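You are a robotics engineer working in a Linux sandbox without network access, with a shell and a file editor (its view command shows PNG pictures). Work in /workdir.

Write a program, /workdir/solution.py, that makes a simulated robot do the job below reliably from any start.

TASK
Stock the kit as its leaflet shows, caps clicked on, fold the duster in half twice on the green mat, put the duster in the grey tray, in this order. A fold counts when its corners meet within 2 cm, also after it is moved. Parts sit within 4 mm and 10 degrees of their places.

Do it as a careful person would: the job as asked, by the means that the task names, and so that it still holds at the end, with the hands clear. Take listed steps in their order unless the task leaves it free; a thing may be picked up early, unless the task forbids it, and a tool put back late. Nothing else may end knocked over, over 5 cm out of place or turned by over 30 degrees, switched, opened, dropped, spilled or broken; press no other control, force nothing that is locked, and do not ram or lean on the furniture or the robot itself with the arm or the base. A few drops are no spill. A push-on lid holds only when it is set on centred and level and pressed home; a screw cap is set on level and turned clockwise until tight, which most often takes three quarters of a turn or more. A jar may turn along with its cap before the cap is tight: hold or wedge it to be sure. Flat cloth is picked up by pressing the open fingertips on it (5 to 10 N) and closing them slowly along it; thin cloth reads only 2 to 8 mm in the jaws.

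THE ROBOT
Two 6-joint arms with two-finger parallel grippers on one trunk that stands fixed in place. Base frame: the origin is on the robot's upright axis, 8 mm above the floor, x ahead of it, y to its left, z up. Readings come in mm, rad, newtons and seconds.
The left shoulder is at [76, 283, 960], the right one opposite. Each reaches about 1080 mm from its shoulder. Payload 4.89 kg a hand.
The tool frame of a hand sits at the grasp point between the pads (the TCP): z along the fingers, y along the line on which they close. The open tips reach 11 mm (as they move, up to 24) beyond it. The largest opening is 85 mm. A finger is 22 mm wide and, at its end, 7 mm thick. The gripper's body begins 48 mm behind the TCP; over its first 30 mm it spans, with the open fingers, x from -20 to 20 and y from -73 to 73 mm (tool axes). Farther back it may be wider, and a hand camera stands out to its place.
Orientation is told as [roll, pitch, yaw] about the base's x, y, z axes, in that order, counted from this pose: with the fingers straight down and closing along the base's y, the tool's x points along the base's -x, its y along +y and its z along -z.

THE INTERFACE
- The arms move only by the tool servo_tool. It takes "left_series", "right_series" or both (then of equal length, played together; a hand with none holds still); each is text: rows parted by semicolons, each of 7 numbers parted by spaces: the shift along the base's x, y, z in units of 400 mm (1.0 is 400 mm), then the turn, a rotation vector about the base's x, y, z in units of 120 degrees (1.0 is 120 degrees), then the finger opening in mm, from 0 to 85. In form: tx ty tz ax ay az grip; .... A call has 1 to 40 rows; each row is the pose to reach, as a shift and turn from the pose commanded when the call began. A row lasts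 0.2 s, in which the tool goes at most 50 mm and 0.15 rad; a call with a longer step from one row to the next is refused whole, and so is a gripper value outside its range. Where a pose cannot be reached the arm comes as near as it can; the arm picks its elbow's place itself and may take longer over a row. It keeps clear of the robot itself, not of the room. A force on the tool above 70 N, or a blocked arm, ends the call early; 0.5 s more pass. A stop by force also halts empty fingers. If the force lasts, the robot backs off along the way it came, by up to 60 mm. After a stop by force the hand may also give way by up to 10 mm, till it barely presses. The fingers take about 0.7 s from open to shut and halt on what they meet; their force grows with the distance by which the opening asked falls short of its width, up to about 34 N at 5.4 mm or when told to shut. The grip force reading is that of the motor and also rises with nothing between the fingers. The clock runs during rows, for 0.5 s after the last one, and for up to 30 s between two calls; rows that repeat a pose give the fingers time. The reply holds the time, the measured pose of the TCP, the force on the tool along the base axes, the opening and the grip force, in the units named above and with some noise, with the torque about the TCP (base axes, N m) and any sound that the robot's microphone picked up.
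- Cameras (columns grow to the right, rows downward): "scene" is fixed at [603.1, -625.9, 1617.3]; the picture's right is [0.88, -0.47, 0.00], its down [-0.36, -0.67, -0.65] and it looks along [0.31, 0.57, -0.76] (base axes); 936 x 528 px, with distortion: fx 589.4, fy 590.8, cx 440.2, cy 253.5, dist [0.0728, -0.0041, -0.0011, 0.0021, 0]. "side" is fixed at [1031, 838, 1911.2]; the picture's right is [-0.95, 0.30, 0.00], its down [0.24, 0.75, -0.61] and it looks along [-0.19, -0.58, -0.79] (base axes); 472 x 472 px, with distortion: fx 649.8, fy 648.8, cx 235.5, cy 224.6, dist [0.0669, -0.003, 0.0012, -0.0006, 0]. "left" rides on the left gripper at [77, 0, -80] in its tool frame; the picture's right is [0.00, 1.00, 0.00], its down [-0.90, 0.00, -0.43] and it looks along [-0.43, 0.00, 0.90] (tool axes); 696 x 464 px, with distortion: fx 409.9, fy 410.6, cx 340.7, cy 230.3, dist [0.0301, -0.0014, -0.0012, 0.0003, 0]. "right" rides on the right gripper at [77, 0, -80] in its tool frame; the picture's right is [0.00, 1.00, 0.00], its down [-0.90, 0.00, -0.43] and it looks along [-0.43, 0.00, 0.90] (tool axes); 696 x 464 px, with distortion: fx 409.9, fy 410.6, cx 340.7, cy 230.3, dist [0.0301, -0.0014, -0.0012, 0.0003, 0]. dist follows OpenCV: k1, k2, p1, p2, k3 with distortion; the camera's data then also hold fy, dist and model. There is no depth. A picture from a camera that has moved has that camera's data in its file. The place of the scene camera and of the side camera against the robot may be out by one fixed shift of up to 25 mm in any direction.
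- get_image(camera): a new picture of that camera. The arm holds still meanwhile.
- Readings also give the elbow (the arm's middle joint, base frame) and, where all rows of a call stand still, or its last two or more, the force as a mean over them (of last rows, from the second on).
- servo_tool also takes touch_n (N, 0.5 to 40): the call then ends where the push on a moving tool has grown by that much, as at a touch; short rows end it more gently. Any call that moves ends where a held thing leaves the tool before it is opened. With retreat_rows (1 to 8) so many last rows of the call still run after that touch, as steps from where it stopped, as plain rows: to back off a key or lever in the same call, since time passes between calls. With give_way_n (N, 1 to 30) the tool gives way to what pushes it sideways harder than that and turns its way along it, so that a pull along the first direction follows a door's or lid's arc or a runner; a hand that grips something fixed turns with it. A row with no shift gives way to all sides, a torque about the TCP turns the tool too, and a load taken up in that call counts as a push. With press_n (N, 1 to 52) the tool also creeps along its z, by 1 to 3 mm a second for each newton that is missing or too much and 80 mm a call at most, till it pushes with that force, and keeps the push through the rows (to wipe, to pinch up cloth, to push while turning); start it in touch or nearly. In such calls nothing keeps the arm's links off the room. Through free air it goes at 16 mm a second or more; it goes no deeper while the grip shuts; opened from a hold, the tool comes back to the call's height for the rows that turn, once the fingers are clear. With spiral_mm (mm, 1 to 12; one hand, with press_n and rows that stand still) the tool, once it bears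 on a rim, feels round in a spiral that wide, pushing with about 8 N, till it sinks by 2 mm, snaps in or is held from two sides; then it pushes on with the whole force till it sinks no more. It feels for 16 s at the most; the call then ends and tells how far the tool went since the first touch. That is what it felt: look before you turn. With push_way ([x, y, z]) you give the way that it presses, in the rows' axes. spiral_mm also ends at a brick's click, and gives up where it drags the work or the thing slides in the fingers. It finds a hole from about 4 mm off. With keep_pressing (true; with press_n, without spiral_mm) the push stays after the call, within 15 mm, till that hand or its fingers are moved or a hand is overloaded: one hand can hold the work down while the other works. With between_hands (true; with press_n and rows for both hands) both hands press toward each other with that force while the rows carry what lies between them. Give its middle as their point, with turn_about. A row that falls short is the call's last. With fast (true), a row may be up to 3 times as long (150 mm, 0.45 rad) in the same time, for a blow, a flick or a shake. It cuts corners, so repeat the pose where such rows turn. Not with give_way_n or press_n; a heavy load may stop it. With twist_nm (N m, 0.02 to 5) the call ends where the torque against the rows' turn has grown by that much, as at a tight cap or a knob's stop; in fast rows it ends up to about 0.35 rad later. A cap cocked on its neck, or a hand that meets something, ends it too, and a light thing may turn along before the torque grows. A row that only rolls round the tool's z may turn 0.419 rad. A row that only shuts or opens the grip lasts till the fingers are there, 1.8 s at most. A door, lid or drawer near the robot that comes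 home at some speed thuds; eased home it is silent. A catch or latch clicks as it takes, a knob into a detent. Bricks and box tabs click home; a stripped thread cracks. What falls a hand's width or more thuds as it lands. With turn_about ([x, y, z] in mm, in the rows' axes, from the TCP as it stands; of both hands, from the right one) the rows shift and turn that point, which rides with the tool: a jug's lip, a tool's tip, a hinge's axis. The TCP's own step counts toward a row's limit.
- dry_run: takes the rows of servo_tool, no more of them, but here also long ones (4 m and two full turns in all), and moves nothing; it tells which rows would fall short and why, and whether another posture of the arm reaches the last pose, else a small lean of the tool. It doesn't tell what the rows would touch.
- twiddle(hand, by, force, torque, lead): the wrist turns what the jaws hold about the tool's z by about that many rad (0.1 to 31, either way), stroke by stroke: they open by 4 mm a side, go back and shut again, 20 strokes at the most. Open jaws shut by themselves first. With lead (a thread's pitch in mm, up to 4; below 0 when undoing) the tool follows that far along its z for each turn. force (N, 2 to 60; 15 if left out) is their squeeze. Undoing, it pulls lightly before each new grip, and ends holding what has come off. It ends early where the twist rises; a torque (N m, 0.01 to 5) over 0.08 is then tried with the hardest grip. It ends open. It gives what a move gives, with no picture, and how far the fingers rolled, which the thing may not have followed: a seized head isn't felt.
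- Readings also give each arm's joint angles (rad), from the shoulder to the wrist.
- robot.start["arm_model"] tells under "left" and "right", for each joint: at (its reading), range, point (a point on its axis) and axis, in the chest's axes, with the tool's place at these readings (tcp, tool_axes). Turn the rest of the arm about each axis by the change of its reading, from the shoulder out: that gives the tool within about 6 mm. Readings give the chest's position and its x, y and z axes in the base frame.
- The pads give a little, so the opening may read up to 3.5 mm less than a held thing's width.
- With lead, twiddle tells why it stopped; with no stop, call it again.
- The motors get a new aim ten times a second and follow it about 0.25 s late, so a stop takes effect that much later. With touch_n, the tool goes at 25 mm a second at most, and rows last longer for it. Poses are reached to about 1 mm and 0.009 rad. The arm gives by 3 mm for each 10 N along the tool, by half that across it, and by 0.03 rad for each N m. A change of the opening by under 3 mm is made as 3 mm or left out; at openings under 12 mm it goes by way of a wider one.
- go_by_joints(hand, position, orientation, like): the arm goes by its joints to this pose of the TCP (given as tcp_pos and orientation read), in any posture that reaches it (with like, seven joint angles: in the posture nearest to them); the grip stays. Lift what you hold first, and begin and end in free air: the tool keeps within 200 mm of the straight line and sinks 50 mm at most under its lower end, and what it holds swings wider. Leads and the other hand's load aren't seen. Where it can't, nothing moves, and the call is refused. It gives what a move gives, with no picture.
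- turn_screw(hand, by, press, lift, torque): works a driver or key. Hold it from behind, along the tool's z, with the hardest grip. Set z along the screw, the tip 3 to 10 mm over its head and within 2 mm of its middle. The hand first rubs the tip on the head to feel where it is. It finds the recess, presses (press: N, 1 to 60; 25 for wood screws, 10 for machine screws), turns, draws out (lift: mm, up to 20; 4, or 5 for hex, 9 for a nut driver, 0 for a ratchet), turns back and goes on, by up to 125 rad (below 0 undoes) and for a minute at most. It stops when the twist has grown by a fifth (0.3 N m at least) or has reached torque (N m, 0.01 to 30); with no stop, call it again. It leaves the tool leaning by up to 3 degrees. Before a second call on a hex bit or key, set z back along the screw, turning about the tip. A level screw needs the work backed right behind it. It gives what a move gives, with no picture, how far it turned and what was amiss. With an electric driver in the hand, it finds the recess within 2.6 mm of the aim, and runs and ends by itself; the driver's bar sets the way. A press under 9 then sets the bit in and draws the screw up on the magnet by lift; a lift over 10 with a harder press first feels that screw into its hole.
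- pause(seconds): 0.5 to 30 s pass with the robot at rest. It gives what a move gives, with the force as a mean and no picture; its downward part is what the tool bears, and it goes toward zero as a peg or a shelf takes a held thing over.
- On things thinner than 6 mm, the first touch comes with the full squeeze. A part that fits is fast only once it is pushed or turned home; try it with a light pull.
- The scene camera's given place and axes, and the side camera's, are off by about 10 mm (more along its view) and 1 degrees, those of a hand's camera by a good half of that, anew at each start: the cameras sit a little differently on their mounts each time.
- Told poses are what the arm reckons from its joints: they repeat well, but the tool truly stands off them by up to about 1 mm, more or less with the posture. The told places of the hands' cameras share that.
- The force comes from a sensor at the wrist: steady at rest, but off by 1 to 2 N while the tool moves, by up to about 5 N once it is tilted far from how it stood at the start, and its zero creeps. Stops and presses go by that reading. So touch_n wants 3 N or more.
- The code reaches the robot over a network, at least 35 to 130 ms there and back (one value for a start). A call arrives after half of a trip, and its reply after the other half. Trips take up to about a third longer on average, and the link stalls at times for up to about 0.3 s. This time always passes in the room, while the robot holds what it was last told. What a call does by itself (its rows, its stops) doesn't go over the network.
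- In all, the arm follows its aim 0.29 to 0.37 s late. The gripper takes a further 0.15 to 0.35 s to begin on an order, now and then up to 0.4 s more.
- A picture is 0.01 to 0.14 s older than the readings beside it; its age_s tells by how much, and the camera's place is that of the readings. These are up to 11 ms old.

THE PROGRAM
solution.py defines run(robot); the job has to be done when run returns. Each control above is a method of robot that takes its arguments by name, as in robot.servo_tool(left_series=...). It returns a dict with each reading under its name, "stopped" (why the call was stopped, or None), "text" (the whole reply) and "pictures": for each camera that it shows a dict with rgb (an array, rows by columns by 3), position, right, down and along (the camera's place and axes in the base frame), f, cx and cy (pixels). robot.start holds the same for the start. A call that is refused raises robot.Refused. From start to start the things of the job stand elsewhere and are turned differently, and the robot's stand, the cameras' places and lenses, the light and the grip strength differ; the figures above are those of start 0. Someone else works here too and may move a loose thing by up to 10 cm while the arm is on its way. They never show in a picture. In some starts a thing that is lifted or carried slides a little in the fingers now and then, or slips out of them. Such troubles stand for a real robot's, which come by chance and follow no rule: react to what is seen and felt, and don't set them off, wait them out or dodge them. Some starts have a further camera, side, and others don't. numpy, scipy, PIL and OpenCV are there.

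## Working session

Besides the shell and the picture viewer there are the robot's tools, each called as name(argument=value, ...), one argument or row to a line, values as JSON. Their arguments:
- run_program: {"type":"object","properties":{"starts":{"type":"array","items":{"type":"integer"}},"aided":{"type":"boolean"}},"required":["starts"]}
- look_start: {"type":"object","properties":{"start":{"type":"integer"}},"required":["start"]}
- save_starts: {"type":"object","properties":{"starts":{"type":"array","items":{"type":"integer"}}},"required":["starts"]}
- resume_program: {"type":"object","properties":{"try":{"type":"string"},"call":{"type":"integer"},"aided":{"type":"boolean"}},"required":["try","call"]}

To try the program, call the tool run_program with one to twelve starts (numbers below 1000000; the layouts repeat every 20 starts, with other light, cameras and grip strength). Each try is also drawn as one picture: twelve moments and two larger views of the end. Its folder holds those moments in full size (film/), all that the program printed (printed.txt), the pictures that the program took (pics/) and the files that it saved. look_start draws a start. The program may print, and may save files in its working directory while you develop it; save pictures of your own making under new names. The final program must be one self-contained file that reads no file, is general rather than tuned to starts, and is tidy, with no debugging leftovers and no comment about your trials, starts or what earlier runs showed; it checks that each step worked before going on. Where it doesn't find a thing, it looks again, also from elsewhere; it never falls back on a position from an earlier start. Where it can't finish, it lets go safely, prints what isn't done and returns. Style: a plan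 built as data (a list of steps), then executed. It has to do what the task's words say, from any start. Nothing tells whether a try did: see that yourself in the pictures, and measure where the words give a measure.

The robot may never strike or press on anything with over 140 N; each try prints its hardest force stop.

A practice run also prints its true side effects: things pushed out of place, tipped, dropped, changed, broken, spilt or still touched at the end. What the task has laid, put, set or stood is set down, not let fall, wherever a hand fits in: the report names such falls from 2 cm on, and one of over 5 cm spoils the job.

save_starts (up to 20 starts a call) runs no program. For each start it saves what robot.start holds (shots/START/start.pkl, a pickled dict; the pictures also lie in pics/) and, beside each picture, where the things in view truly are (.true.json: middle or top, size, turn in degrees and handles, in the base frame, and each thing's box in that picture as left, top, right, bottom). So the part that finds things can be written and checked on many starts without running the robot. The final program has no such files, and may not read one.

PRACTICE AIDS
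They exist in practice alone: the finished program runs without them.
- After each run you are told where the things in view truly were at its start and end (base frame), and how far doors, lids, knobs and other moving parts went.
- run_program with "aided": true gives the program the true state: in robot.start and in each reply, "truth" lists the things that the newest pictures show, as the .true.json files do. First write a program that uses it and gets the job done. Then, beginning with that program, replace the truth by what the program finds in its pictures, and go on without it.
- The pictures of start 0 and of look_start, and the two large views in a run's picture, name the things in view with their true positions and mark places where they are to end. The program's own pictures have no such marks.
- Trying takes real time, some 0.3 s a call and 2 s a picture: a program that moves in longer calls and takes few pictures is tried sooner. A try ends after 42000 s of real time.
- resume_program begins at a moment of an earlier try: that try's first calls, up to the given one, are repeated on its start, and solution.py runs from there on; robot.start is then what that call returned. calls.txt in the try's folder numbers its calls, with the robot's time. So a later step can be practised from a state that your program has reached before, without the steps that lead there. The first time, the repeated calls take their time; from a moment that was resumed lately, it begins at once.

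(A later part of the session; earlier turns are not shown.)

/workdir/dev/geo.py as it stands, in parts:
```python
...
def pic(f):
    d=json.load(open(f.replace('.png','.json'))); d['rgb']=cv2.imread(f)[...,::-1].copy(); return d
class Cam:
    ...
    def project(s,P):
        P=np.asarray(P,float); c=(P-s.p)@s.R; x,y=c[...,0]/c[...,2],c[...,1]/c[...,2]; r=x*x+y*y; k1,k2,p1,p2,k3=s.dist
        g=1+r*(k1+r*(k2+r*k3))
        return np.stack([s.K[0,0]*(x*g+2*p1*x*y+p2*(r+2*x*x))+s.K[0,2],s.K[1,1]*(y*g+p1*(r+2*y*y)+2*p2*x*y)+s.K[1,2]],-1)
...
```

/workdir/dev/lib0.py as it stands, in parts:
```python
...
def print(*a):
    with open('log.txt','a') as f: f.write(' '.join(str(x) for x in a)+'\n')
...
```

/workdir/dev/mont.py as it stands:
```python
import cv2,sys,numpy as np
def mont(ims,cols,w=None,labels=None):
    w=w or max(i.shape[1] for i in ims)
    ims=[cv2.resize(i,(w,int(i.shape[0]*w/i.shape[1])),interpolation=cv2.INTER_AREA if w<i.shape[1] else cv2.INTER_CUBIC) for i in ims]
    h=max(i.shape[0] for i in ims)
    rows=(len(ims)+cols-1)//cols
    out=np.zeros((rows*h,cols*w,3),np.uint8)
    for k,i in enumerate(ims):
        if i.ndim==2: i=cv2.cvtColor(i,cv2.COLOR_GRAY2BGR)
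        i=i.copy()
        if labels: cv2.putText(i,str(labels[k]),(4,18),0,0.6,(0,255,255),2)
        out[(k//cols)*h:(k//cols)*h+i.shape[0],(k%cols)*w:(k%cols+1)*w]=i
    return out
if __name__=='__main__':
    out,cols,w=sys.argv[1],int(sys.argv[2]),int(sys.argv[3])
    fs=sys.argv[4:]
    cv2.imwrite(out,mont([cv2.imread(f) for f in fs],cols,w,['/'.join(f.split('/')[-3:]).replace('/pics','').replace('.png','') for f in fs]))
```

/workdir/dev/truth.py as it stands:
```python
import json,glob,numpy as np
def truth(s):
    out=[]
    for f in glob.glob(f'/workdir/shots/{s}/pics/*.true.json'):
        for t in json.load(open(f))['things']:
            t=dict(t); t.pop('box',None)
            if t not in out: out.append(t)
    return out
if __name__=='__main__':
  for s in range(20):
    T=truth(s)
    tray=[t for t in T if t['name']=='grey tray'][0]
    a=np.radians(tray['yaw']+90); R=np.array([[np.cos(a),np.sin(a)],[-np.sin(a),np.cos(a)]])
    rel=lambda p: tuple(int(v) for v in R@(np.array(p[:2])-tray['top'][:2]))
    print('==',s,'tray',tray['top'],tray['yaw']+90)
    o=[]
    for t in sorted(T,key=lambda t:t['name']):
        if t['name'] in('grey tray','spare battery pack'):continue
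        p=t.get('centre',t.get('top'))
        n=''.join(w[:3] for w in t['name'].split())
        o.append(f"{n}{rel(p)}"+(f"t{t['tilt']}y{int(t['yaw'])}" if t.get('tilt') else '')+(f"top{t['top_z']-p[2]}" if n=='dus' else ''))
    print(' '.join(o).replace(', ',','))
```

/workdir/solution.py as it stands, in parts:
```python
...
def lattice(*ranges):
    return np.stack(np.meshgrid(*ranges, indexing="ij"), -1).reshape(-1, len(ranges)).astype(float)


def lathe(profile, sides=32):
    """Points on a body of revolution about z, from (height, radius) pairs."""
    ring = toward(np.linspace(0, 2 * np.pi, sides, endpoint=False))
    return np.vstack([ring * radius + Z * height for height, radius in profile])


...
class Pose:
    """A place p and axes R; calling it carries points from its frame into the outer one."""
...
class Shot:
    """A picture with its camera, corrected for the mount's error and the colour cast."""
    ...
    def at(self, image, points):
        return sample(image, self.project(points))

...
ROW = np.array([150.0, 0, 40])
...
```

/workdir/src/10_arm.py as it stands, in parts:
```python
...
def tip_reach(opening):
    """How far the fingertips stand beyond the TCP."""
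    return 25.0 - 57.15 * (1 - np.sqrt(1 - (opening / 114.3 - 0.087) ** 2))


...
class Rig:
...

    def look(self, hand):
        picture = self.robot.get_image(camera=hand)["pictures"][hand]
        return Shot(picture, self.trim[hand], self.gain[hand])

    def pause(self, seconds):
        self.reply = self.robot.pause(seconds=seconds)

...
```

View /workdir/v/a.png

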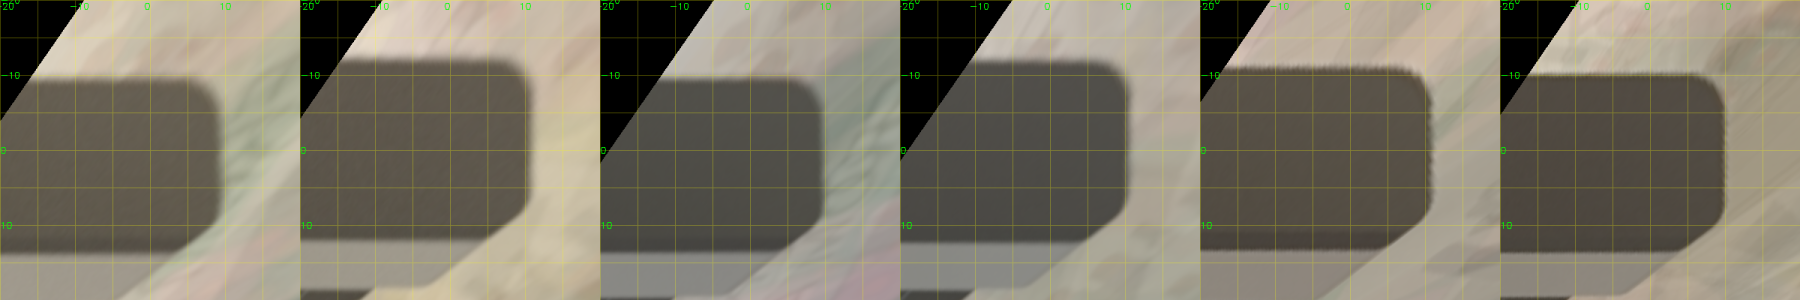

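View /workdir/v/b.png

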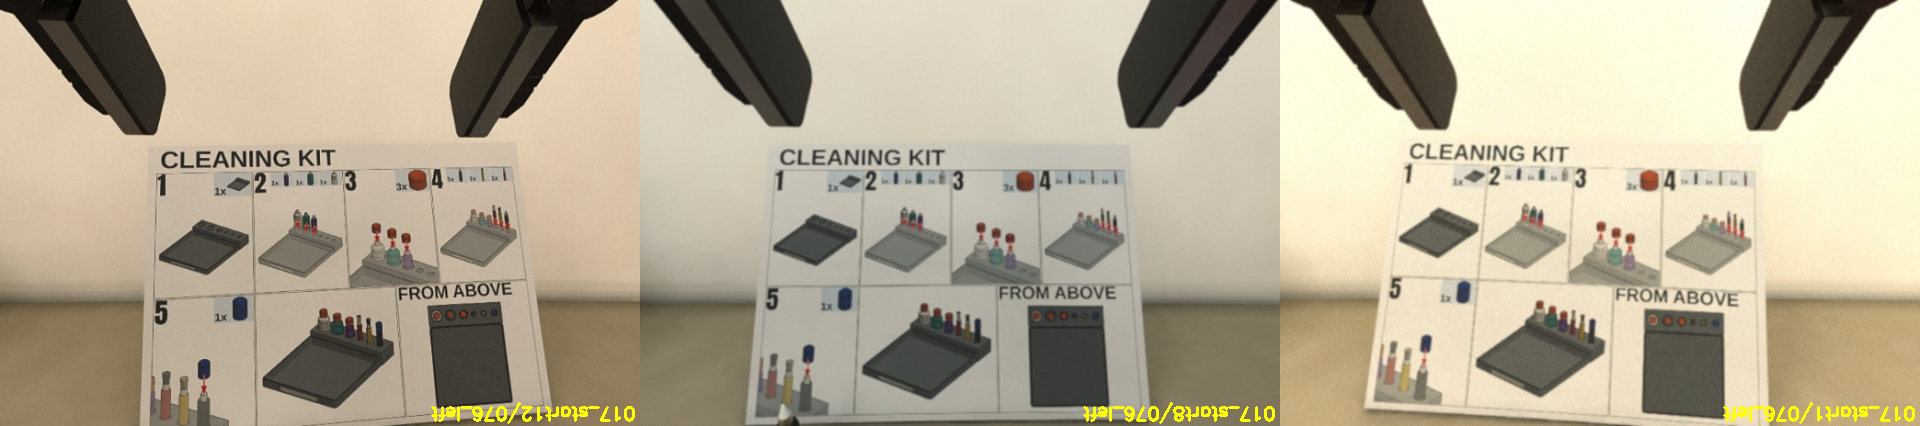

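```bash
cd /workdir && python3 - <<'E'
import re
def sub(f,a,b):
    s=open(f).read(); assert a in s,(f,a); open(f,'w').write(s.replace(a,b))
sub('src/10_arm.py','25.0 - 57.15 * (1 - np.sqrt(1 - (opening / 114.3 - 0.087) ** 2))','24.5 - 57.15 * (1 - np.sqrt(1 - (opening / 114.3 - 0.1) ** 2))')
sub('src/10_arm.py','''    def look(self, hand):
''','''    def look(self, hand):
        self.pause(0.5)
''')
E
cat > dev/ed.py <<'E'
def sub(f,a,b):
    import glob
    f=glob.glob(f'/workdir/src/{f}*')[0] if f[0].isdigit() else f
    s=open(f).read(); assert s.count(a)==1,(f,a,s.count(a)); open(f,'w').write(s.replace(a,b))
def cut(f,a,z,b):
    import glob
    f=glob.glob(f'/workdir/src/{f}*')[0] if f[0].isdigit() else f
    s=open(f).read(); assert s.count(a)==1,(f,a,s.count(a)); i=s.index(a); j=s.index(z,i+len(a)) if z else len(s); open(f,'w').write(s[:i]+b+s[j:])
E
cat > dev/t8.py <<'E'
import sys,pickle,time,glob; sys.path.insert(0,'/workdir')
from solution import *
from truth import truth
from geo import pic,grid
from mont import mont
def data():
    for s in (1,8,12):
        n,p,R=pickle.load(open(f'/workdir/runs/017_start{s}/ref.pkl','rb')); kit=Pose(p,R); fs=sorted(glob.glob(f'/workdir/runs/017_start{s}/pics/*_left.png'))
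        top=kit(ROW + lattice([-24, 24], np.arange(-100, 101, 10), [0])); g=[]
        for f in fs[4:23:2]: sh=Shot(pic(f),n[:6]); g.append(np.nanmedian(sh.at(sh.rgb,top),0))
        yield s,kit,[Shot(pic(f),n[:6],.5/np.median(g,0)) for f in fs[-7:-1]]
    for s in (4,18):
        p,R,trim,gain=pickle.load(open(f'/workdir/runs/016_start{s}/cal.pkl','rb')); fs=sorted(glob.glob(f'/workdir/runs/016_start{s}/pics/*_left.png'))
        yield s,Pose(p,R),[Shot(pic(f),trim['left'],gain['left']) for f in fs[-7:-1]]
if __name__=='__main__':
  col={}; ims=[]
  for s,kit,shots in data():
    T=truth(s); ims+=[(np.clip(sh.rgb,0,1)*255).astype(np.uint8)[...,::-1] for sh in shots]
    for sh in shots:
        hsv=cv2.cvtColor(cv2.GaussianBlur(sh.rgb,(0,0),.7),cv2.COLOR_RGB2HSV)
        def add(n,P):
            px=sh.project(P).round().astype(int); px=px[(px[:,0]>0)&(px[:,0]<696)&(px[:,1]>0)&(px[:,1]<280)]; col.setdefault(n,[]).append(hsv[px[:,1],px[:,0]])
        for t in T:
            if 'size' in t and len(t['size'])==3 and t['size'][0]<35:
                r,L=t['size'][0]/2,t['size'][2]; hs=np.linspace(-.1,.1,3)*L if L<30 else np.linspace(-35,5,9) if L<90 else np.linspace(-22,5,9)
                add(t['name'],np.array(t['centre'])+lathe([(h,r*k) for h in hs for k in(.3,.7)],8))
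        add('table',kit(lattice(np.arange(-170,200,10),[135,372],[0]))); add('tray',kit(lattice(np.arange(-100,100,10),np.arange(-100,100,10),[4])))
        add('mat',kit(lattice(np.arange(50,260,5),[-158,-155],[0]))); add('cloth',kit(lattice(np.arange(-50,200,5),[-240,-260],[0])))
  for n,v in col.items():
    v=np.vstack(v); v[:,0]=(v[:,0]+30)%360-30
    print(f'{n:24s}',len(v),*[np.percentile(v[:,k],[3,15,50,85,97]) for k in range(3)])
  cv2.imwrite('/workdir/v/a.png',mont(ims,6,320))
E
python3 dev/t8.py
```

```text
contact cleaner bottle   2090 [ 12.68  17.86  29.12  34.02 236.22] [0.02 0.07 0.12 0.18 0.24] [0.42 0.52 0.74 0.95 1.05]
screen cleaner bottle    1830 [ 26.4  154.17 174.47 179.1  180.68] [0.05 0.24 0.58 0.66 0.71] [0.24 0.28 0.4  0.5  0.86]
swab tube                2208 [ 17.72 269.83 273.08 280.19 302.19] [0.04 0.22 0.57 0.64 0.66] [0.24 0.32 0.41 0.55 0.99]
soft brush               1948 [ 2.96  3.52  4.54  6.4  17.4 ] [0.37 0.78 0.82 0.84 0.85] [0.34 0.41 0.47 0.53 0.57]
brass brush              2416 [39.08 43.01 45.31 46.13 46.58] [0.42 0.74 0.93 0.96 0.97] [0.49 0.55 0.62 0.67 0.71]
contact pen              2300 [18.15 23.7  28.41 33.69 39.24] [0.06 0.15 0.29 0.38 0.45] [0.09 0.11 0.13 0.18 0.65]
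bottle cap               1911 [15.89 16.86 18.22 19.66 20.78] [0.65 0.71 0.76 0.81 0.86] [0.54 0.72 0.84 0.93 1.01]
pen cap                  797 [222.13 222.69 223.49 224.2  224.72] [0.52 0.54 0.58 0.64 0.66] [0.44 0.53 0.63 0.69 0.75]
table                    1064 [30.81 33.02 34.66 36.52 38.04] [0.23 0.25 0.27 0.28 0.38] [0.33 0.46 0.57 0.63 0.72]
tray                     4895 [ 12.9  196.29 235.28 269.27 304.13] [0.   0.01 0.01 0.02 0.03] [0.43 0.5  0.54 0.6  0.62]
mat                      500 [ 18.52 133.91 144.69 149.77 233.82] [0.   0.01 0.32 0.36 0.4 ] [0.31 0.32 0.35 0.48 0.5 ]
cloth                    97 [-17.69 -17.24 -16.23 -15.37 -15.  ] [0.41 0.42 0.44 0.51 0.53] [0.62 0.66 0.69 0.73 0.76]
```

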